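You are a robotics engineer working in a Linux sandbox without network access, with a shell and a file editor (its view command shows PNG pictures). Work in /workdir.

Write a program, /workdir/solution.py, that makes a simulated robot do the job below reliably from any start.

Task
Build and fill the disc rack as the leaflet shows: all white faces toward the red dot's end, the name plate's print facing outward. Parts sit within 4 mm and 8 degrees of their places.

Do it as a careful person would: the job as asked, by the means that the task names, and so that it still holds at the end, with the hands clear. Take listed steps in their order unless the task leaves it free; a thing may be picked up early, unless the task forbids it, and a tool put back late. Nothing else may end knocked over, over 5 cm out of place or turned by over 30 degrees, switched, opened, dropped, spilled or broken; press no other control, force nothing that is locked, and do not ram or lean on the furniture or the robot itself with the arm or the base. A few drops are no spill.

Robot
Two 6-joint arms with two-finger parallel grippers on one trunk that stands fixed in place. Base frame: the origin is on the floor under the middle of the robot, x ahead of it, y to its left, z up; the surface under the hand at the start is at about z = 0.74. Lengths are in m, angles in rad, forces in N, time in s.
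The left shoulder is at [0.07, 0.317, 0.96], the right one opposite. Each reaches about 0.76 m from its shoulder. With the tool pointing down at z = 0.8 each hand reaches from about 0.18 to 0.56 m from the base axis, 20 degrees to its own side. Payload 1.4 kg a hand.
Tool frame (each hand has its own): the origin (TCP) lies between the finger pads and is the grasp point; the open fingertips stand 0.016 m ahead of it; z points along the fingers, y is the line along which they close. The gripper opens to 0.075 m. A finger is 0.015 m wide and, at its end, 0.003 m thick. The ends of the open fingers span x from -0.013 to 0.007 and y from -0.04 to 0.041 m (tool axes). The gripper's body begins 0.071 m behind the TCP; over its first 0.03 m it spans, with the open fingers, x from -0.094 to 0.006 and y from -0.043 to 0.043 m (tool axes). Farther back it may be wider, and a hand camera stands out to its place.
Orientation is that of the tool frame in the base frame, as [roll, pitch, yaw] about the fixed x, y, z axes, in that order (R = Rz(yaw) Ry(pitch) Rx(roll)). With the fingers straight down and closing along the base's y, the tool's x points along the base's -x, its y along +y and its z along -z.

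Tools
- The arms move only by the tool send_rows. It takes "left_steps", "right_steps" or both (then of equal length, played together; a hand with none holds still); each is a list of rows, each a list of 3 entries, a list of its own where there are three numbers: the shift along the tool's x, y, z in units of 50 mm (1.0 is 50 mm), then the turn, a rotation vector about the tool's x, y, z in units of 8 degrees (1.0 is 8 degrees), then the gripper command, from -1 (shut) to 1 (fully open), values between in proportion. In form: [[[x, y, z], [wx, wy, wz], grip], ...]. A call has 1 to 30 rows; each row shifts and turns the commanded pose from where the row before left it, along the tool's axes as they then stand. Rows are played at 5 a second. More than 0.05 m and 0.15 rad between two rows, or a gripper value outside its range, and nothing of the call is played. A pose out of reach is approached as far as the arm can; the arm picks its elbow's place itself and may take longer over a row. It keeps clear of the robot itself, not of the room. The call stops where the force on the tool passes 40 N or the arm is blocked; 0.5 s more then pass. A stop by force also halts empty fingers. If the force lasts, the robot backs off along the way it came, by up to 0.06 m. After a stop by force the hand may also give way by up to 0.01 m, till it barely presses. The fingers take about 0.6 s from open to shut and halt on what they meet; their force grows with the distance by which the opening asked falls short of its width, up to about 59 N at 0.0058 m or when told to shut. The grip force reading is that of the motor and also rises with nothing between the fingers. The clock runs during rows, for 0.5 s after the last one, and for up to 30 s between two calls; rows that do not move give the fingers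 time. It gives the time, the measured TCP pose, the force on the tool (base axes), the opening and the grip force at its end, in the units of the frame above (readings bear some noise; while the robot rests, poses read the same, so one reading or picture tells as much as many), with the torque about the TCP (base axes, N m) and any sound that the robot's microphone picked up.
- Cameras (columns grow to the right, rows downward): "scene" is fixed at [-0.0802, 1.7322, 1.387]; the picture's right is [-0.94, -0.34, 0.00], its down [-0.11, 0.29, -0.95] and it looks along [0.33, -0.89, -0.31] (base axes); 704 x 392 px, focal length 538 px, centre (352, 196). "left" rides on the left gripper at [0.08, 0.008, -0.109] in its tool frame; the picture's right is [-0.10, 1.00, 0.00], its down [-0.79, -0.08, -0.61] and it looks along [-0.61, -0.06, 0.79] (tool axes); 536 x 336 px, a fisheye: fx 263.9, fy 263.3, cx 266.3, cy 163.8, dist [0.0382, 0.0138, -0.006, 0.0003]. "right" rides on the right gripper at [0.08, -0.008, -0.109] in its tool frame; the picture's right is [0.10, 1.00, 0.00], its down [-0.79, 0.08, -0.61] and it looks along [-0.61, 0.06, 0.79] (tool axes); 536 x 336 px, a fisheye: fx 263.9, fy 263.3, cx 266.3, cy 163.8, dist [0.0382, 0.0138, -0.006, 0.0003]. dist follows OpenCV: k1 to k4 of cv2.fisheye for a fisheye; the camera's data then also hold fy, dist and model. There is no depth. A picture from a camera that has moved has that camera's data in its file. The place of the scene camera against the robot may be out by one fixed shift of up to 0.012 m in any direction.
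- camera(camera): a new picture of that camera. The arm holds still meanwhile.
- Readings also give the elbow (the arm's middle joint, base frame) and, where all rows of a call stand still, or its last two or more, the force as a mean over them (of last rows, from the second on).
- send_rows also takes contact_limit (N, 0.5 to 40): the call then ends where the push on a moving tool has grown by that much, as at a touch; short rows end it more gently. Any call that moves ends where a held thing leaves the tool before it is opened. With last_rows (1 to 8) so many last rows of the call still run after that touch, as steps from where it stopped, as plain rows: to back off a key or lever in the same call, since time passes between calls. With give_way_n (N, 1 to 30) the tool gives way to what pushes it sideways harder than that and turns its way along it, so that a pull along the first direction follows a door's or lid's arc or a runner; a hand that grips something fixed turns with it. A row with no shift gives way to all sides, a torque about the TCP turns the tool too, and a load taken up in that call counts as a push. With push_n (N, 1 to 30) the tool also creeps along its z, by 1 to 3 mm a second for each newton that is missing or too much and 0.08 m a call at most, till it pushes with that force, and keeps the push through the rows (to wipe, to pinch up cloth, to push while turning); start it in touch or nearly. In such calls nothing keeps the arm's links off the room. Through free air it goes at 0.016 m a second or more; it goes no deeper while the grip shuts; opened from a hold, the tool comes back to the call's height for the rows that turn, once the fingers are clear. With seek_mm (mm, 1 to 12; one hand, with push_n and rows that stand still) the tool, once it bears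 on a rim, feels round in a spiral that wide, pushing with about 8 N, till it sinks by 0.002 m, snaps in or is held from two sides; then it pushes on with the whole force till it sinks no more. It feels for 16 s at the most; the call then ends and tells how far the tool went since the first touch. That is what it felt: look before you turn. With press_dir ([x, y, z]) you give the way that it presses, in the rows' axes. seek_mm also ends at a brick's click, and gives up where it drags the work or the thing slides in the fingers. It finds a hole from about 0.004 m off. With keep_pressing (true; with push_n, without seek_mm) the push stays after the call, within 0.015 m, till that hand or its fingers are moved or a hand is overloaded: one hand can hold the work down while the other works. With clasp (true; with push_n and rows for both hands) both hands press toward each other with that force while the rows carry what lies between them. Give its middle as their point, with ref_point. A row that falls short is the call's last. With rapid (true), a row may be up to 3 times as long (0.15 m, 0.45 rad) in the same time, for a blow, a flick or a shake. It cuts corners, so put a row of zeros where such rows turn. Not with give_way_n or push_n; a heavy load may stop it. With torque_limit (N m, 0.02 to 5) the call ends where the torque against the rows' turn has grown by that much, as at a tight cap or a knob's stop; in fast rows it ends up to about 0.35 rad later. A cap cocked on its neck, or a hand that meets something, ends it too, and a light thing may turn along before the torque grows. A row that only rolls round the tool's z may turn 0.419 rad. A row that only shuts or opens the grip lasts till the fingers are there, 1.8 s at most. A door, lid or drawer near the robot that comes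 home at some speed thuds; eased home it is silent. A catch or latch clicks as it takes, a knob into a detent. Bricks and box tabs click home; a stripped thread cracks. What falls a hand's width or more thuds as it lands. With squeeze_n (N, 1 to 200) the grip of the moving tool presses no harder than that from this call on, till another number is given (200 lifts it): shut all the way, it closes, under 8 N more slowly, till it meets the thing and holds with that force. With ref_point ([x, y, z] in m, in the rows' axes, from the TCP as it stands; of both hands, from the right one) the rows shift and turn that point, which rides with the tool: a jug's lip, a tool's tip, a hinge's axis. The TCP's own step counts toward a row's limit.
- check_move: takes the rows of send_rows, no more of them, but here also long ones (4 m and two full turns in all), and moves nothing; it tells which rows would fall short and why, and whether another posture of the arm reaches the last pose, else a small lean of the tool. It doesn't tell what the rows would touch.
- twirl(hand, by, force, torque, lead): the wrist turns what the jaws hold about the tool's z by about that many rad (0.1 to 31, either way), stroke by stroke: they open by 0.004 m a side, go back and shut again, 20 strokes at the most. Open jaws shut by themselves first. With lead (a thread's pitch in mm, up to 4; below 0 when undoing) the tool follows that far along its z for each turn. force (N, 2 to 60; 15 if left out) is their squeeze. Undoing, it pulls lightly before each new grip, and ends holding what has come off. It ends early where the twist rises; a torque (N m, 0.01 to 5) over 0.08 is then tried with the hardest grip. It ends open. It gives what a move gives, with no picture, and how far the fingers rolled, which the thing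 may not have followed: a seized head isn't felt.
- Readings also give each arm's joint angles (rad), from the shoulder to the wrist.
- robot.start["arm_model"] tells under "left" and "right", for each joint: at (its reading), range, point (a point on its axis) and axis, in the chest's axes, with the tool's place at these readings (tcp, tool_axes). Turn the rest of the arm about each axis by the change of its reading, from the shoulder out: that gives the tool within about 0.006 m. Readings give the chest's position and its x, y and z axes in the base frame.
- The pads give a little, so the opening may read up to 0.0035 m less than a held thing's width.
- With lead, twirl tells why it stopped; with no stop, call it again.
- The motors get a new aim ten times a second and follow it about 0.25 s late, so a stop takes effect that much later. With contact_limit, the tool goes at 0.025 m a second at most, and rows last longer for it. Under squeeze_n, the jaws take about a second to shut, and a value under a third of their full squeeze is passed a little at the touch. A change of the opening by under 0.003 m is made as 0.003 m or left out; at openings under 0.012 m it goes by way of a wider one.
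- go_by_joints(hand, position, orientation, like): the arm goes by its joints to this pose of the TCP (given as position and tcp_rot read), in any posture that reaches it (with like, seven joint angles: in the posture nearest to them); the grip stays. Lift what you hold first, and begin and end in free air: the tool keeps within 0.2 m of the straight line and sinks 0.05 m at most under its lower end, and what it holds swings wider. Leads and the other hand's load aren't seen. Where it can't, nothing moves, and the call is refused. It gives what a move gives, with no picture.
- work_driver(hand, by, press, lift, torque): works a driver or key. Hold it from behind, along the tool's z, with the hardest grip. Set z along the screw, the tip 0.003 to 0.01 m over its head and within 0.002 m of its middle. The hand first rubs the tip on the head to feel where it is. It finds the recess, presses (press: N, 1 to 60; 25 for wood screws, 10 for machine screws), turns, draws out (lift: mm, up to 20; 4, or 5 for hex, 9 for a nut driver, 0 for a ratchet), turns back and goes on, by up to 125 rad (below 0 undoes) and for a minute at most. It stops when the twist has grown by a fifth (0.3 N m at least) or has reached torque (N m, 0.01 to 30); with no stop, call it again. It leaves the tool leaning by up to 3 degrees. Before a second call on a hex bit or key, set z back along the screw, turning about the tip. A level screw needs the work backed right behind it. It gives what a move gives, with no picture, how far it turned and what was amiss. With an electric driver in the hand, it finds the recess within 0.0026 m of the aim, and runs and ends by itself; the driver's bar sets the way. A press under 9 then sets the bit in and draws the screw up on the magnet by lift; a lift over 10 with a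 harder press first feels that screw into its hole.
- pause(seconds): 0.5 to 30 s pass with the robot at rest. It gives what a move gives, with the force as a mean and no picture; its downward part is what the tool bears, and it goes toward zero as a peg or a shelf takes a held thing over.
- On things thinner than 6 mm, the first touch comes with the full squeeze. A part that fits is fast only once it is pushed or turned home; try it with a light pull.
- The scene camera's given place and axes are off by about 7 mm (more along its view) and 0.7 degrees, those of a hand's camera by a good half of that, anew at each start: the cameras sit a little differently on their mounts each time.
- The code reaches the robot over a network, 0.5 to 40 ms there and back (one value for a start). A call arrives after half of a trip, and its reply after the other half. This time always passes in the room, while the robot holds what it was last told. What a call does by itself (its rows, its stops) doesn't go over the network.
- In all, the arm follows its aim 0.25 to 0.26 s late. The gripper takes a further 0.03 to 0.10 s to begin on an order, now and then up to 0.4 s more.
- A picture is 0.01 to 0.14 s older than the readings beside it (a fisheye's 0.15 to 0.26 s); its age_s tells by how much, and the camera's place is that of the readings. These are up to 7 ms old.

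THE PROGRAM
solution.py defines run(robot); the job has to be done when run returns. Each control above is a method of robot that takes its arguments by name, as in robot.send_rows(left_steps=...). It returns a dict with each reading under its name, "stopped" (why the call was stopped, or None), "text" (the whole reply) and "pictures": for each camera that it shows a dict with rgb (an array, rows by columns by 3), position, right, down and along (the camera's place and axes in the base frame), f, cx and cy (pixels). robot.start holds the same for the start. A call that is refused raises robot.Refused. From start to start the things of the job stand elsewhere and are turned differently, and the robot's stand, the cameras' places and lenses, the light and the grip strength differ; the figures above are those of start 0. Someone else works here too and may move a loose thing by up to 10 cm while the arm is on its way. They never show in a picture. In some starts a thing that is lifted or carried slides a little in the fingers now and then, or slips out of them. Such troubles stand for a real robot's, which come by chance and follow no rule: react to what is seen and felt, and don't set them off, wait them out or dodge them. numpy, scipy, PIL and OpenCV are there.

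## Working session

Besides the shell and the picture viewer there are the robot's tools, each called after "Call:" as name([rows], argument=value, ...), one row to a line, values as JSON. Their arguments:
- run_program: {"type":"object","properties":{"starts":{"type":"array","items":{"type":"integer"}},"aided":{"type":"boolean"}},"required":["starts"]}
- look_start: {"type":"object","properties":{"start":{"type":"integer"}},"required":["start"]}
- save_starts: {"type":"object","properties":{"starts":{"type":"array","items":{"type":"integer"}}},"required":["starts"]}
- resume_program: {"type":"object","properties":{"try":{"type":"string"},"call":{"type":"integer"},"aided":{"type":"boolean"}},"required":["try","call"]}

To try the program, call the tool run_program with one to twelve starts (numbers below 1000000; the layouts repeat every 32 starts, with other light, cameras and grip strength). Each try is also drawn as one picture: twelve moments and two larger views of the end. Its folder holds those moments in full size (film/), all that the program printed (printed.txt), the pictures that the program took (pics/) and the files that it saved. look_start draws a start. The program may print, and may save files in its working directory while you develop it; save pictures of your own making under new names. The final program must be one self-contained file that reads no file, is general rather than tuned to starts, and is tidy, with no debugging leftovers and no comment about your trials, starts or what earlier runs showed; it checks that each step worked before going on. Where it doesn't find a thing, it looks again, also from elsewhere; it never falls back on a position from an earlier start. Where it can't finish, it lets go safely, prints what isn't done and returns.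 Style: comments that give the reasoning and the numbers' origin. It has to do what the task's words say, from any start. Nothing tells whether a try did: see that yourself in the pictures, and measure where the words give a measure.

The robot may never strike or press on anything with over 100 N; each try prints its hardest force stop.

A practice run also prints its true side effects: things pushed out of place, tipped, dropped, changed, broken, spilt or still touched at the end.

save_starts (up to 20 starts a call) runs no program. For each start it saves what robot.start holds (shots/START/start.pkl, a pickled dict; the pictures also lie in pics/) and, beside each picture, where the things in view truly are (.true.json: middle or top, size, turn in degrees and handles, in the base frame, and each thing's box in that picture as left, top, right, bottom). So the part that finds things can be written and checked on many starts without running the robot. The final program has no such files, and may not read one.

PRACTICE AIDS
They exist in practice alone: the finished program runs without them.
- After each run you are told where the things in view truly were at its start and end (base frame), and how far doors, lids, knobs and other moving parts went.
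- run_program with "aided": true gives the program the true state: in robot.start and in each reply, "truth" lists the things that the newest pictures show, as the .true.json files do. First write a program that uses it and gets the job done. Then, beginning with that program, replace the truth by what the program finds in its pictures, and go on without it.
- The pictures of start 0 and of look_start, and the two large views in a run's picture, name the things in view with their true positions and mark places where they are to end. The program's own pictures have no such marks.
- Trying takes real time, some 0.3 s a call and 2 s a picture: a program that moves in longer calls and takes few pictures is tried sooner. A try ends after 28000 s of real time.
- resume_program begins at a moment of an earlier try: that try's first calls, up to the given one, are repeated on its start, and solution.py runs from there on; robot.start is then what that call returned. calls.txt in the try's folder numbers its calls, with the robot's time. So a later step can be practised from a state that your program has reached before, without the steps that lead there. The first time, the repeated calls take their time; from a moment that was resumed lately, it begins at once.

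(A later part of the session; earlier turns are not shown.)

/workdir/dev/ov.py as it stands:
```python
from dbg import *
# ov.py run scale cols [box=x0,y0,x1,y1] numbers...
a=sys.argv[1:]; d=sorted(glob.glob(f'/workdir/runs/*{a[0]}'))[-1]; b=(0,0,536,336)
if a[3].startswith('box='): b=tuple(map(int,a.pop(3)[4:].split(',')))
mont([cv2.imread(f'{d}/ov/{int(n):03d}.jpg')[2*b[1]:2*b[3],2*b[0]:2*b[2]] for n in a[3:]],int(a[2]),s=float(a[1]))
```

Call:
run_program(starts=[50,70,71,72,73,81,84,75,77,68,74,67])

```text
start 50: the program ran to its end; ended at 1162 s after 892 calls; force stops 0; side effects: none; picture: runs/021_start50/film.png
truly, at the start (base frame, m): rack plinth middle [0.625, -0.082, 0.761], turned 46.0 degrees; rack rail middle [0.445, -0.042, 0.764], turned -136.0 degrees; divider middle [0.6, 0.188, 0.767], turned -136.0 degrees; divider middle [0.574, 0.163, 0.767], turned -136.0 degrees; divider middle [0.548, 0.138, 0.767], turned -136.0 degrees; divider middle [0.522, 0.113, 0.767], turned -136.0 degrees; divider middle [0.646, 0.14, 0.767], turned -136.0 degrees; divider middle [0.62, 0.115, 0.767], turned -136.0 degrees; divider middle [0.594, 0.09, 0.767], turned -136.0 degrees; name plate middle [0.644, 0.064, 0.761], turned -136.0 degrees; show disc middle [0.286, -0.388, 0.745], turned -125.0 degrees; show disc middle [0.247, -0.232, 0.745], turned -151.0 degrees; show disc middle [0.261, -0.029, 0.745], turned 28.0 degrees; show disc middle [0.436, -0.153, 0.745], turned -134.0 degrees; show disc middle [0.354, -0.343, 0.745], turned -159.0 degrees; show disc middle [0.514, -0.416, 0.745], turned -131.0 degrees
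truly, at the end (base frame, m): rack plinth middle [0.404, -0.025, 0.761], turned 45.0 degrees; rack rail middle [0.391, -0.013, 0.792], turned -135.0 degrees; divider middle [0.405, 0.001, 0.795], turned -135.0 degrees; divider middle [0.419, 0.015, 0.795], turned -135.0 degrees; divider middle [0.432, 0.029, 0.795], turned -135.0 degrees; name plate middle [0.434, -0.055, 0.774], turned 45.0 degrees; show disc middle [0.411, 0.007, 0.809], turned 135.0 degrees; show disc middle [0.37, -0.034, 0.809], turned 135.0 degrees; show disc middle [0.343, -0.061, 0.809], turned 135.0 degrees; show disc middle [0.357, -0.047, 0.809], turned -45.0 degrees; show disc middle [0.425, 0.022, 0.809], turned -44.0 degrees; show disc middle [0.44, 0.036, 0.809], turned 135.0 degrees; show disc middle [0.384, -0.02, 0.809], turned -45.0 degrees; show disc middle [0.398, -0.005, 0.809], turned 135.0 degrees
Trying again, as the right hand stays 5 mm off its aim at the name plate.
robot 1162s, real 1592s, cpu 176s, 283 pictures

start 70: the program ran to its end; ended at 897 s after 688 calls; force stops 0; side effects: none; picture: runs/021_start70/film.png
truly, at the start (base frame, m): rack plinth middle [0.461, 0.171, 0.761], turned -93.0 degrees; rack rail middle [0.288, 0.285, 0.764], turned -50.0 degrees; divider middle [0.431, 0.511, 0.767], turned -92.0 degrees; divider middle [0.43, 0.475, 0.767], turned -92.0 degrees; divider middle [0.429, 0.439, 0.767], turned -92.0 degrees; divider middle [0.428, 0.403, 0.767], turned -92.0 degrees; divider middle [0.497, 0.509, 0.767], turned -92.0 degrees; divider middle [0.496, 0.473, 0.767], turned -92.0 degrees; divider middle [0.495, 0.437, 0.767], turned -92.0 degrees; name plate middle [0.55, 0.453, 0.761], turned -92.0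 degrees; show disc middle [0.571, 0.169, 0.745], turned -69.0 degrees; show disc middle [0.364, -0.091, 0.745], turned -59.0 degrees; show disc middle [0.346, 0.058, 0.745], turned 86.0 degrees; show disc middle [0.386, -0.013, 0.745], turned -92.0 degrees; show disc middle [0.448, -0.017, 0.745], turned -87.0 degrees; show disc middle [0.46, -0.147, 0.745], turned -58.0 degrees
truly, at the end (base frame, m): rack plinth middle [0.461, 0.171, 0.761], turned -93.0 degrees; rack rail middle [0.479, 0.17, 0.792], turned 87.0 degrees; divider middle [0.481, 0.229, 0.795], turned -93.0 degrees; divider middle [0.48, 0.209, 0.795], turned -93.0 degrees; divider middle [0.48, 0.19, 0.795], turned -93.0 degrees; divider middle [0.478, 0.17, 0.795], turned -93.0 degrees; name plate middle [0.419, 0.174, 0.774], turned -93.0 degrees; show disc middle [0.474, 0.101, 0.809], turned -3.0 degrees; show disc middle [0.48, 0.2, 0.809], turned 177.0 degrees; show disc middle [0.481, 0.22, 0.809], turned 177.0 degrees; show disc middle [0.479, 0.18, 0.809], turned 177.0 degrees; show disc middle [0.478, 0.161, 0.809], turned 177.0 degrees; show disc middle [0.477, 0.141, 0.809], turned -3.0 degrees; show disc middle [0.476, 0.122, 0.809], turned 177.0 degrees; show disc middle [0.482, 0.239, 0.809], turned -3.0 degrees; slotted block middle [0.482, 0.455, 0.748], turned -92.0 degrees
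Trying again, as no free place is known for the rail.
robot 897s, real 1323s, cpu 149s, 221 pictures

start 71: the program ran to its end; ended at 890 s after 751 calls; force stops 0; side effects: none; picture: runs/021_start71/film.png
truly, at the start (base frame, m): rack plinth middle [0.505, 0.232, 0.761], turned 93.0 degrees; rack rail middle [0.327, 0.296, 0.764], turned 134.0 degrees; divider middle [0.466, 0.547, 0.767], turned -77.0 degrees; divider middle [0.475, 0.512, 0.767], turned -77.0 degrees; divider middle [0.483, 0.477, 0.767], turned -77.0 degrees; divider middle [0.491, 0.442, 0.767], turned -77.0 degrees; divider middle [0.531, 0.562, 0.767], turned -77.0 degrees; divider middle [0.539, 0.527, 0.767], turned -77.0 degrees; divider middle [0.547, 0.492, 0.767], turned -77.0 degrees; name plate middle [0.596, 0.522, 0.761], turned -77.0 degrees; show disc middle [0.625, -0.232, 0.745], turned 48.0 degrees; show disc middle [0.405, -0.016, 0.745], turned -114.0 degrees; show disc middle [0.376, 0.078, 0.745], turned -58.0 degrees; show disc middle [0.524, 0.036, 0.745], turned -77.0 degrees; show disc middle [0.39, -0.109, 0.745], turned -87.0 degrees; show disc middle [0.311, -0.115, 0.745], turned -62.0 degrees
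truly, at the end (base frame, m): rack plinth middle [0.505, 0.232, 0.761], turned 93.0 degrees; rack rail middle [0.487, 0.231, 0.792], turned 93.0 degrees; divider middle [0.489, 0.172, 0.795], turned -87.0 degrees; divider middle [0.488, 0.192, 0.795], turned -87.0 degrees; divider middle [0.487, 0.211, 0.795], turned -87.0 degrees; divider middle [0.486, 0.231, 0.795], turned -87.0 degrees; name plate middle [0.547, 0.234, 0.774], turned 93.0 degrees; show disc middle [0.483, 0.299, 0.809], turned 3.0 degrees; show disc middle [0.489, 0.201, 0.809], turned 3.0 degrees; show disc middle [0.488, 0.182, 0.809], turned -177.0 degrees; show disc middle [0.486, 0.259, 0.809], turned 3.0 degrees; show disc middle [0.488, 0.221, 0.809], turned 3.0 degrees; show disc middle [0.49, 0.163, 0.809], turned -177.0 degrees; show disc middle [0.484, 0.28, 0.809], turned 3.0 degrees; show disc middle [0.487, 0.24, 0.809], turned -177.0 degrees; slotted block middle [0.531, 0.507, 0.748], turned -77.0 degrees
robot 890s, real 1375s, cpu 128s, 253 pictures

start 72: the program ran to its end; ended at 1027 s after 751 calls; force stops 0; side effects: none; picture: runs/021_start72/film.png
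truly, at the start (base frame, m): rack plinth middle [0.516, 0.105, 0.761], turned -86.0 degrees; rack rail middle [0.323, 0.18, 0.764], turned -48.0 degrees; divider middle [0.429, 0.442, 0.767], turned -77.0 degrees; divider middle [0.437, 0.407, 0.767], turned -77.0 degrees; divider middle [0.445, 0.372, 0.767], turned -77.0 degrees; divider middle [0.454, 0.337, 0.767], turned -77.0 degrees; divider middle [0.493, 0.457, 0.767], turned -77.0 degrees; divider middle [0.501, 0.422, 0.767], turned -77.0 degrees; divider middle [0.51, 0.387, 0.767], turned -77.0 degrees; name plate middle [0.558, 0.417, 0.761], turned -77.0 degrees; show disc middle [0.748, -0.266, 0.745], turned 124.0 degrees; show disc middle [0.411, -0.151, 0.745], turned -65.0 degrees; show disc middle [0.333, 0.024, 0.745], turned 105.0 degrees; show disc middle [0.492, -0.088, 0.745], turned -90.0 degrees; show disc middle [0.508, -0.214, 0.745], turned -116.0 degrees; show disc middle [0.398, -0.051, 0.745], turned -172.0 degrees
truly, at the end (base frame, m): rack plinth middle [0.516, 0.105, 0.761], turned -86.0 degrees; rack rail middle [0.534, 0.106, 0.792], turned -86.0 degrees; divider middle [0.529, 0.164, 0.795], turned -86.0 degrees; divider middle [0.531, 0.145, 0.795], turned -86.0 degrees; divider middle [0.532, 0.125, 0.795], turned -86.0 degrees; divider middle [0.534, 0.106, 0.795], turned -86.0 degrees; divider middle [0.535, 0.086, 0.795], turned -86.0 degrees; divider middle [0.536, 0.067, 0.795], turned -86.0 degrees; divider middle [0.537, 0.048, 0.795], turned -86.0 degrees; name plate middle [0.557, 0.417, 0.761], turned -77.0 degrees; show disc middle [0.766, -0.263, 0.745], turned 124.0 degrees; show disc middle [0.532, 0.136, 0.809], turned -176.0 degrees; show disc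 middle [0.529, 0.175, 0.809], turned -176.0 degrees; show disc middle [0.532, 0.116, 0.809], turned -176.0 degrees; show disc middle [0.536, 0.076, 0.809], turned -176.0 degrees; show disc middle [0.53, 0.155, 0.809], turned -176.0 degrees
Trying again, as the rail has slipped out of the fingers.
Giving up, as moving the parts about leads nowhere.
Not put in: disc no. 7, name plate.
robot 1027s, real 1402s, cpu 145s, 241 pictures

start 73: the program ran to its end; ended at 1014 s after 817 calls; force stops 0; side effects: none; picture: runs/021_start73/film.png
truly, at the start (base frame, m): rack plinth middle [0.422, 0.23, 0.761], turned -91.0 degrees; rack rail middle [0.222, 0.202, 0.764], turned -121.0 degrees; divider middle [0.324, 0.534, 0.767], turned -72.0 degrees; divider middle [0.336, 0.5, 0.767], turned -72.0 degrees; divider middle [0.347, 0.465, 0.767], turned -72.0 degrees; divider middle [0.358, 0.431, 0.767], turned -72.0 degrees; divider middle [0.387, 0.554, 0.767], turned -72.0 degrees; divider middle [0.398, 0.52, 0.767], turned -72.0 degrees; divider middle [0.41, 0.486, 0.767], turned -72.0 degrees; name plate middle [0.455, 0.52, 0.761], turned -72.0 degrees; show disc middle [0.254, -0.019, 0.745], turned -20.0 degrees; show disc middle [0.18, -0.032, 0.745], turned -102.0 degrees; show disc middle [0.369, -0.186, 0.745], turned -22.0 degrees; show disc middle [0.401, 0.021, 0.745], turned -70.0 degrees; show disc middle [0.343, -0.096, 0.745], turned -70.0 degrees; show disc middle [0.24, -0.159, 0.745], turned -92.0 degrees
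truly, at the end (base frame, m): rack plinth middle [0.422, 0.23, 0.761], turned -91.0 degrees; rack rail middle [0.439, 0.23, 0.792], turned -91.0 degrees; divider middle [0.439, 0.23, 0.795], turned -91.0 degrees; divider middle [0.439, 0.21, 0.795], turned -91.0 degrees; divider middle [0.438, 0.191, 0.795], turned -91.0 degrees; divider middle [0.438, 0.172, 0.795], turned -91.0 degrees; name plate middle [0.38, 0.232, 0.774], turned -91.0 degrees; show disc middle [0.44, 0.28, 0.809], turned -1.0 degrees; show disc middle [0.441, 0.299, 0.809], turned -1.0 degrees; show disc middle [0.439, 0.201, 0.809], turned -1.0 degrees; show disc middle [0.439, 0.221, 0.809], turned 179.0 degrees; show disc middle [0.439, 0.241, 0.809], turned 179.0 degrees; show disc middle [0.44, 0.259, 0.809], turned 179.0 degrees; show disc middle [0.439, 0.182, 0.809], turned 179.0 degrees; show disc middle [0.438, 0.161, 0.809], turned 179.0 degrees; slotted block middle [0.391, 0.499, 0.748], turned -72.0 degrees
Trying again, as the fingers shut to 0 mm at the disc no. 7.
robot 1014s, real 1492s, cpu 154s, 269 pictures

start 81: the program ran to its end; ended at 1135 s after 944 calls; force stops 0; side effects: none; picture: runs/021_start81/film.png
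truly, at the start (base frame, m): rack plinth middle [0.458, 0.109, 0.761], turned -75.0 degrees; rack rail middle [0.296, 0.402, 0.764], turned 75.0 degrees; divider middle [0.445, 0.451, 0.767], turned -99.0 degrees; divider middle [0.44, 0.415, 0.767], turned -99.0 degrees; divider middle [0.434, 0.38, 0.767], turned -99.0 degrees; divider middle [0.429, 0.344, 0.767], turned -99.0 degrees; divider middle [0.511, 0.441, 0.767], turned -99.0 degrees; divider middle [0.505, 0.405, 0.767], turned -99.0 degrees; divider middle [0.5, 0.37, 0.767], turned -99.0 degrees; name plate middle [0.556, 0.379, 0.761], turned -99.0 degrees; show disc middle [0.199, -0.059, 0.745], turned 95.0 degrees; show disc middle [0.371, -0.147, 0.745], turned -76.0 degrees; show disc middle [0.213, -0.193, 0.745], turned -143.0 degrees; show disc middle [0.442, -0.099, 0.745], turned -91.0 degrees; show disc middle [0.463, -0.178, 0.745], turned -68.0 degrees; show disc middle [0.333, -0.308, 0.745], turned 98.0 degrees
truly, at the end (base frame, m): rack plinth middle [0.458, 0.109, 0.761], turned -75.0 degrees; rack rail middle [0.475, 0.113, 0.792], turned 105.0 degrees; divider middle [0.46, 0.169, 0.795], turned -75.0 degrees; divider middle [0.465, 0.151, 0.795], turned -75.0 degrees; divider middle [0.47, 0.132, 0.795], turned -75.0 degrees; divider middle [0.475, 0.113, 0.795], turned -75.0 degrees; divider middle [0.485, 0.075, 0.795], turned -75.0 degrees; divider middle [0.49, 0.056, 0.795], turned -75.0 degrees; name plate middle [0.418, 0.098, 0.774], turned -75.0 degrees; show disc middle [0.459, 0.178, 0.809], turned -165.0 degrees; show disc middle [0.468, 0.141, 0.809], turned -165.0 degrees; show disc middle [0.463, 0.16, 0.809], turned 15.0 degrees; show disc middle [0.478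, 0.104, 0.809], turned -165.0 degrees; show disc middle [0.482, 0.085, 0.809], turned -165.0 degrees; show disc middle [0.472, 0.123, 0.809], turned -165.0 degrees; show disc middle [0.487, 0.066, 0.809], turned -165.0 degrees
robot 1134s, real 1597s, cpu 166s, 310 pictures

start 84: the program ran to its end; ended at 934 s after 703 calls; force stops 0; side effects: none; picture: runs/021_start84/film.png
truly, at the start (base frame, m): rack plinth middle [0.603, 0.171, 0.761], turned -97.0 degrees; rack rail middle [0.41, 0.155, 0.764], turned -45.0 degrees; divider middle [0.424, 0.483, 0.767], turned -84.0 degrees; divider middle [0.427, 0.448, 0.767], turned -84.0 degrees; divider middle [0.431, 0.412, 0.767], turned -84.0 degrees; divider middle [0.434, 0.376, 0.767], turned -84.0 degrees; divider middle [0.489, 0.49, 0.767], turned -84.0 degrees; divider middle [0.493, 0.454, 0.767], turned -84.0 degrees; divider middle [0.496, 0.418, 0.767], turned -84.0 degrees; name plate middle [0.548, 0.442, 0.761], turned -84.0 degrees; show disc middle [0.37, 0.009, 0.745], turned -151.0 degrees; show disc middle [0.424, -0.072, 0.745], turned -114.0 degrees; show disc middle [0.63, -0.147, 0.745], turned 2.0 degrees; show disc middle [0.507, -0.024, 0.745], turned -84.0 degrees; show disc middle [0.482, -0.142, 0.745], turned -97.0 degrees; show disc middle [0.725, -0.068, 0.745], turned 173.0 degrees
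truly, at the end (base frame, m): rack plinth middle [0.507, 0.183, 0.761], turned -97.0 degrees; rack rail middle [0.524, 0.181, 0.792], turned -97.0 degrees; divider middle [0.531, 0.239, 0.795], turned -97.0 degrees; divider middle [0.528, 0.22, 0.795], turned -97.0 degrees; divider middle [0.526, 0.2, 0.795], turned -97.0 degrees; divider middle [0.524, 0.181, 0.795], turned -97.0 degrees; divider middle [0.522, 0.162, 0.795], turned -97.0 degrees; divider middle [0.52, 0.142, 0.795], turned -97.0 degrees; divider middle [0.517, 0.123, 0.795], turned -97.0 degrees; name plate middle [0.548, 0.442, 0.761], turned -84.0 degrees; show disc middle [0.532, 0.249, 0.809], turned -7.0 degrees; show disc middle [0.527, 0.21, 0.809], turned 173.0 degrees; show disc middle [0.518, 0.133, 0.809], turned 175.0 degrees; show disc middle [0.523, 0.171, 0.809], turned 173.0 degrees; show disc middle [0.525, 0.191, 0.809], turned 173.0 degrees; show disc middle [0.732, -0.063, 0.745], turned 173.0 degrees
Giving up, as moving the parts about leads nowhere.
Not put in: disc no. 8, name plate.
robot 934s, real 1292s, cpu 131s, 229 pictures

start 75: the program ran to its end; ended at 874 s after 679 calls; force stops 0; side effects: none; picture: runs/021_start75/film.png
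truly, at the start (base frame, m): rack plinth middle [0.575, 0.28, 0.761], turned -90.0 degrees; rack rail middle [0.409, 0.293, 0.764], turned 66.0 degrees; divider middle [0.414, 0.612, 0.767], turned -102.0 degrees; divider middle [0.406, 0.577, 0.767], turned -102.0 degrees; divider middle [0.399, 0.542, 0.767], turned -102.0 degrees; divider middle [0.392, 0.507, 0.767], turned -102.0 degrees; divider middle [0.478, 0.599, 0.767], turned -102.0 degrees; divider middle [0.471, 0.564, 0.767], turned -102.0 degrees; divider middle [0.464, 0.529, 0.767], turned -102.0 degrees; name plate middle [0.52, 0.535, 0.761], turned -102.0 degrees; show disc middle [0.53, -0.122, 0.745], turned 171.0 degrees; show disc middle [0.394, -0.012, 0.745], turned -119.0 degrees; show disc middle [0.349, 0.125, 0.745], turned 92.0 degrees; show disc middle [0.439, 0.121, 0.745], turned -98.0 degrees; show disc middle [0.49, 0.019, 0.745], turned -103.0 degrees; show disc middle [0.414, -0.088, 0.745], turned 95.0 degrees
truly, at the end (base frame, m): rack plinth middle [0.545, 0.28, 0.761], turned -90.0 degrees; rack rail middle [0.562, 0.28, 0.792], turned 90.0 degrees; divider middle [0.563, 0.26, 0.795], turned -90.0 degrees; divider middle [0.563, 0.241, 0.795], turned -90.0 degrees; divider middle [0.563, 0.221, 0.795], turned -90.0 degrees; name plate middle [0.503, 0.28, 0.774], turned -90.0 degrees; show disc middle [0.562, 0.231, 0.809], turned 180.0 degrees; show disc middle [0.562, 0.309, 0.809], turned -2.0 degrees; show disc middle [0.562, 0.329, 0.809], turned -180.0 degrees; show disc middle [0.562, 0.27, 0.809], turned -180.0 degrees; show disc middle [0.563, 0.251, 0.809], turned 180.0 degrees; show disc middle [0.562, 0.29, 0.809], turned -180.0 degrees; show disc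 middle [0.562, 0.212, 0.809], turned 0.0 degrees; show disc middle [0.563, 0.348, 0.809], turned 0.0 degrees; slotted block middle [0.454, 0.549, 0.748], turned -102.0 degrees
robot 874s, real 1263s, cpu 113s, 221 pictures

start 77: the program ran to its end; ended at 1018 s after 800 calls; force stops 0; side effects: none; picture: runs/021_start77/film.png
truly, at the start (base frame, m): rack plinth middle [0.655, 0.172, 0.761], turned -92.0 degrees; rack rail middle [0.444, 0.154, 0.764], turned 32.0 degrees; divider middle [0.383, 0.406, 0.767], turned -74.0 degrees; divider middle [0.393, 0.372, 0.767], turned -74.0 degrees; divider middle [0.402, 0.337, 0.767], turned -74.0 degrees; divider middle [0.412, 0.302, 0.767], turned -74.0 degrees; divider middle [0.447, 0.424, 0.767], turned -74.0 degrees; divider middle [0.456, 0.389, 0.767], turned -74.0 degrees; divider middle [0.466, 0.355, 0.767], turned -74.0 degrees; name plate middle [0.513, 0.386, 0.761], turned -74.0 degrees; show disc middle [0.37, -0.012, 0.745], turned -114.0 degrees; show disc middle [0.504, -0.102, 0.745], turned -58.0 degrees; show disc middle [0.414, -0.278, 0.745], turned -141.0 degrees; show disc middle [0.489, 0.031, 0.745], turned -70.0 degrees; show disc middle [0.628, -0.107, 0.745], turned -64.0 degrees; show disc middle [0.573, -0.334, 0.745], turned 57.0 degrees
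truly, at the end (base frame, m): rack plinth middle [0.481, 0.117, 0.761], turned -91.0 degrees; rack rail middle [0.499, 0.117, 0.792], turned 89.0 degrees; divider middle [0.499, 0.175, 0.795], turned -91.0 degrees; divider middle [0.5, 0.156, 0.795], turned -91.0 degrees; divider middle [0.499, 0.136, 0.795], turned -91.0 degrees; divider middle [0.499, 0.117, 0.795], turned -91.0 degrees; name plate middle [0.439, 0.117, 0.774], turned -91.0 degrees; show disc middle [0.499, 0.165, 0.809], turned -1.0 degrees; show disc middle [0.499, 0.107, 0.809], turned 179.0 degrees; show disc middle [0.499, 0.127, 0.809], turned -1.0 degrees; show disc middle [0.5, 0.185, 0.809], turned 179.0 degrees; show disc middle [0.498, 0.067, 0.809], turned 179.0 degrees; show disc middle [0.497, 0.048, 0.809], turned 179.0 degrees; show disc middle [0.499, 0.146, 0.809], turned 179.0 degrees; show disc middle [0.498, 0.087, 0.809], turned -1.0 degrees; slotted block middle [0.448, 0.368, 0.748], turned -74.0 degrees
Trying again, as no free place is known for the rail.
Trying again, as the rail has slipped out of the fingers.
Trying again, as the left hand stays 4 mm off its aim at the plinth.
robot 1018s, real 1455s, cpu 146s, 257 pictures

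start 68: the program ran to its end; ended at 872 s after 637 calls; force stops 0; side effects: none; picture: runs/021_start68/film.png
truly, at the start (base frame, m): rack plinth middle [0.618, 0.208, 0.761], turned -104.0 degrees; rack rail middle [0.415, 0.208, 0.764], turned -100.0 degrees; divider middle [0.431, 0.545, 0.767], turned -80.0 degrees; divider middle [0.438, 0.51, 0.767], turned -80.0 degrees; divider middle [0.444, 0.474, 0.767], turned -80.0 degrees; divider middle [0.45, 0.439, 0.767], turned -80.0 degrees; divider middle [0.496, 0.557, 0.767], turned -80.0 degrees; divider middle [0.503, 0.521, 0.767], turned -80.0 degrees; divider middle [0.509, 0.486, 0.767], turned -80.0 degrees; name plate middle [0.559, 0.513, 0.761], turned -80.0 degrees; show disc middle [0.68, 0.0, 0.745], turned 83.0 degrees; show disc middle [0.448, -0.065, 0.745], turned -63.0 degrees; show disc middle [0.333, -0.142, 0.745], turned 41.0 degrees; show disc middle [0.492, 0.014, 0.745], turned -72.0 degrees; show disc middle [0.602, -0.081, 0.745], turned -95.0 degrees; show disc middle [0.458, -0.204, 0.745], turned -136.0 degrees
truly, at the end (base frame, m): rack plinth middle [0.523, 0.23, 0.761], turned -104.0 degrees; rack rail middle [0.54, 0.226, 0.792], turned -104.0 degrees; divider middle [0.554, 0.282, 0.795], turned -104.0 degrees; divider middle [0.55, 0.263, 0.795], turned -104.0 degrees; divider middle [0.545, 0.244, 0.795], turned -104.0 degrees; divider middle [0.54, 0.226, 0.795], turned -104.0 degrees; divider middle [0.535, 0.207, 0.795], turned -104.0 degrees; divider middle [0.53, 0.188, 0.795], turned -104.0 degrees; divider middle [0.526, 0.169, 0.795], turned -104.0 degrees; name plate middle [0.559, 0.513, 0.761], turned -80.0 degrees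; show disc middle [0.691, -0.005, 0.745], turned 83.0 degrees; show disc middle [0.547, 0.254, 0.809], turned 166.0 degrees; show disc middle [0.557, 0.292, 0.809], turned 166.0 degrees; show disc middle [0.542, 0.235, 0.809], turned 165.0 degrees; show disc middle [0.529, 0.179, 0.809], turned 166.0 degrees; show disc middle [0.537, 0.217, 0.809], turned -14.0 degrees
Giving up, as moving the parts about leads nowhere.
Not put in: disc no. 8, name plate.
robot 872s, real 1220s, cpu 112s, 206 pictures

start 74: the program ran to its end; ended at 956 s after 752 calls; force stops 0; side effects: none; picture: runs/021_start74/film.png
truly, at the start (base frame, m): rack plinth middle [0.513, 0.17, 0.761], turned -95.0 degrees; rack rail middle [0.293, 0.245, 0.764], turned -132.0 degrees; divider middle [0.376, 0.539, 0.767], turned -98.0 degrees; divider middle [0.371, 0.504, 0.767], turned -98.0 degrees; divider middle [0.366, 0.468, 0.767], turned -98.0 degrees; divider middle [0.361, 0.432, 0.767], turned -98.0 degrees; divider middle [0.442, 0.53, 0.767], turned -98.0 degrees; divider middle [0.436, 0.494, 0.767], turned -98.0 degrees; divider middle [0.431, 0.459, 0.767], turned -98.0 degrees; name plate middle [0.487, 0.469, 0.761], turned -98.0 degrees; show disc middle [0.51, -0.145, 0.745], turned -94.0 degrees; show disc middle [0.373, 0.016, 0.745], turned -104.0 degrees; show disc middle [0.262, 0.089, 0.745], turned -161.0 degrees; show disc middle [0.448, -0.016, 0.745], turned -93.0 degrees; show disc middle [0.374, -0.12, 0.745], turned -80.0 degrees; show disc middle [0.229, -0.178, 0.745], turned 71.0 degrees
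truly, at the end (base frame, m): rack plinth middle [0.513, 0.17, 0.761], turned -95.0 degrees; rack rail middle [0.53, 0.168, 0.792], turned -95.0 degrees; divider middle [0.53, 0.168, 0.795], turned -95.0 degrees; divider middle [0.529, 0.148, 0.795], turned -95.0 degrees; divider middle [0.527, 0.129, 0.795], turned -95.0 degrees; divider middle [0.525, 0.11, 0.795], turned -95.0 degrees; name plate middle [0.471, 0.173, 0.774], turned -95.0 degrees; show disc middle [0.525, 0.099, 0.809], turned -5.0 degrees; show disc middle [0.531, 0.178, 0.809], turned 175.0 degrees; show disc middle [0.535, 0.216, 0.809], turned 175.0 degrees; show disc middle [0.528, 0.139, 0.809], turned 175.0 degrees; show disc middle [0.529, 0.158, 0.809], turned 175.0 degrees; show disc middle [0.533, 0.196, 0.809], turned 175.0 degrees; show disc middle [0.526, 0.119, 0.809], turned 175.0 degrees; show disc middle [0.536, 0.237, 0.809], turned -5.0 degrees; slotted block middle [0.421, 0.478, 0.748], turned -98.0 degrees
robot 956s, real 1418s, cpu 143s, 242 pictures

start 67: the program ran to its end; ended at 973 s after 704 calls; force stops 0; side effects: none; picture: runs/021_start67/film.png
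truly, at the start (base frame, m): rack plinth middle [0.566, 0.237, 0.761], turned -101.0 degrees; rack rail middle [0.346, 0.27, 0.764], turned -66.0 degrees; divider middle [0.357, 0.556, 0.767], turned -96.0 degrees; divider middle [0.353, 0.52, 0.767], turned -96.0 degrees; divider middle [0.349, 0.485, 0.767], turned -96.0 degrees; divider middle [0.345, 0.449, 0.767], turned -96.0 degrees; divider middle [0.422, 0.549, 0.767], turned -96.0 degrees; divider middle [0.418, 0.513, 0.767], turned -96.0 degrees; divider middle [0.414, 0.477, 0.767], turned -96.0 degrees; name plate middle [0.47, 0.489, 0.761], turned -96.0 degrees; show disc middle [0.289, 0.062, 0.745], turned 155.0 degrees; show disc middle [0.392, 0.073, 0.745], turned -84.0 degrees; show disc middle [0.284, -0.109, 0.745], turned 81.0 degrees; show disc middle [0.467, 0.02, 0.745], turned -92.0 degrees; show disc middle [0.494, -0.053, 0.745], turned -110.0 degrees; show disc middle [0.391, -0.235, 0.745], turned -93.0 degrees
truly, at the end (base frame, m): rack plinth middle [0.566, 0.237, 0.761], turned -101.0 degrees; rack rail middle [0.583, 0.233, 0.792], turned -101.0 degrees; divider middle [0.572, 0.176, 0.795], turned -101.0 degrees; name plate middle [0.47, 0.489, 0.761], turned -96.0 degrees; show disc middle [0.596, 0.3, 0.809], turned 169.0 degrees; show disc middle [0.589, 0.262, 0.809], turned 169.0 degrees; show disc middle [0.593, 0.281, 0.809], turned 169.0 degrees; show disc middle [0.581, 0.224, 0.809], turned 169.0 degrees; show disc middle [0.577, 0.204, 0.809], turned 169.0 degrees; show disc middle [0.585, 0.243, 0.809], turned -11.0 degrees; show disc middle [0.574, 0.185, 0.809], turned 169.0 degrees; show disc middle [0.712, -0.007, 0.745], turned -160.0 degrees; slotted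 block middle [0.403, 0.497, 0.748], turned -96.0 degrees
Giving up, as moving the parts about leads nowhere.
Not put in: disc no. 8, name plate.
robot 973s, real 1324s, cpu 123s, 223 pictures
```

```bash
cd /workdir && for r in 84 68; do grep -m1 -A10 DRAG runs/021_start$r/log.txt | sed 's/  */ /g' | cut -c1-150; c=$(grep -m1 dragged runs/021_start$r/log.txt | awk '{print $2}' | tr -d c); grep -E " c($((c-2))|$c|$((c+1))) " runs/021_start$r/moves.txt; done; grep -A6 DRAG runs/021_start73/log.txt | sed 's/  */ /g' | cut -c1-150 | grep -E "DRAG|dragg"; cd dev; n=$(grep -m1 dragged ../runs/021_start84/log.txt | awk '{print $3}' | tr -d p); python ov.py 021_start84 .5 2 $n $((n+1))
```

```text
719s c583 p194 DRAG disc no. 8 [ 0.73 -0.09] 
729s c587 p195 aim disc no. 8 [-0.6 0.4 -2.7 0.2 -0.1 -0. ] dis:0.93
730s c589 p196 aim disc no. 8 [ 0.1 1.5 0.7 -0.2 0.1 0. ] dis:0.92
734s c590 p196 dragged [-0.05 0.02 0. ] [ 7.6 2.5 -2.7] [ 0.3 -0. 1.4 0.7 -0. -0.8] 
740s c594 p197 stock 0 discs lost rig:0.97 pli:0.91 hol:0.92 dis:0.00 dis:0.00 dis:0.92
740s c594 p197 DRAG disc no. 8 [ 0.73 -0.09] 
747s c597 p198 aim disc no. 8 [ 1.9 3.8 2.1 -0.3 0.1 0. ] dis:0.88
748s c599 p199 aim disc no. 8 [ 1.5 -0.8 0.4 0.2 0.1 -0. ] dis:0.90
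752s c600 p199 dragged [-0.05 0.02 0. ] [ 8.9 2.7 -2.4] [-1.7 1.4 2.2 -0.7 -0.3 0.3] 
758s c604 p200 stock 0 discs lost rig:0.97 pli:0.91 hol:0.94 dis:0.00 dis:0.00 dis:0.96
758s c604 p200 DRAG disc no. 8 [ 0.73 -0.08] 
730.5 c588 right 4 {} [712.9 -71.3 777.4] [ 21.1  74.9  34.5  24.7  -7.6 -95.8] [ 6.2  2.9 -0.6] 0.0
733.9 c590 right 13 {} [667.4 -52.6 757.6] [ 24.7  67.8  55.2  10.4  -5.1 -94. ] [ 7.6  2.5 -2.7] 0.0
735.2 c591 right 4 {} [666.8 -53.7 796.7] [ 24.6  62.4  55.9  15.5  -5.3 -94. ] [ 7.3  3.8 -2.5] 0.0
661s c518 p171 DRAG disc no. 8 [0.7 0.02] 
668s c521 p172 aim disc no. 8 [ 3.8 2.4 0. -0.4 0.2 -0.2] dis:0.91
669s c523 p173 aim disc no. 8 [ 0.4 -0.4 0.4 -0. -0. 0.3] dis:0.88
672s c524 p173 dragged [-0.05 0. 0. ] [ 7.5 -2.2 -2.7] [ 1. 1.4 2. 0. 0.2 -0.2] 
679s c528 p174 stock 0 discs lost lef:0.98 pli:0.00 hol:0.00 dis:0.00 dis:0.00 dis:0.92
679s c528 p174 DRAG disc no. 8 [0.7 0.01] 
686s c531 p175 aim disc no. 8 [-5.9 -1.2 -1.1 0.1 -0. -0.2] dis:0.90
687s c533 p176 aim disc no. 8 [-0.2 0.3 0.5 -0.1 0.3 0.3] dis:0.96
690s c534 p176 dragged [-0.05 0. 0. ] [ 7.9 -2.5 -3.8] [0.1 1.2 1.8 0.3 0.2 0. ] 
696s c538 p177 stock 0 discs lost lef:0.98 pli:0.00 hol:0.00 dis:0.00 dis:0.66 dis:0.96
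696s c538 p177 DRAG disc no. 8 [0.7 0.01] 
669.0 c522 left 4 {} [671.3   6.7 769.3] [-21.6  74.4  36.5  25.    1.2 -89.1] [-9.6  4.3  2.5] 0.0
672.1 c524 left 12 {} [622.4   6.7 750.1] [-23.6  65.5  60.3  10.   -0.  -90.5] [ 7.5 -2.2 -2.7] 0.0
673.5 c525 left 4 {} [620.7   6.6 789.4] [-23.7  59.8  61.5  14.6  -0.1 -90.5] [ 1.3  0.  -2.7] 0.0
406s c365 p130 DRAG disc no. 7 [ 0.18 -0.04] 
418s c371 p132 dragged [0.02 0.05 0. ] [-4. 2.4 5.1] [ -3.7 -10.8 -0.3 2.6 -1.1 -1. ] 
428s c376 p133 DRAG disc no. 7 [0.19 0. ] 
441s c382 p135 dragged [0.05 0.02 0. ] [-5. -4.8 5.1] [ 0.9 11.3 -1.5 -2.3 0.6 1.8] 
```

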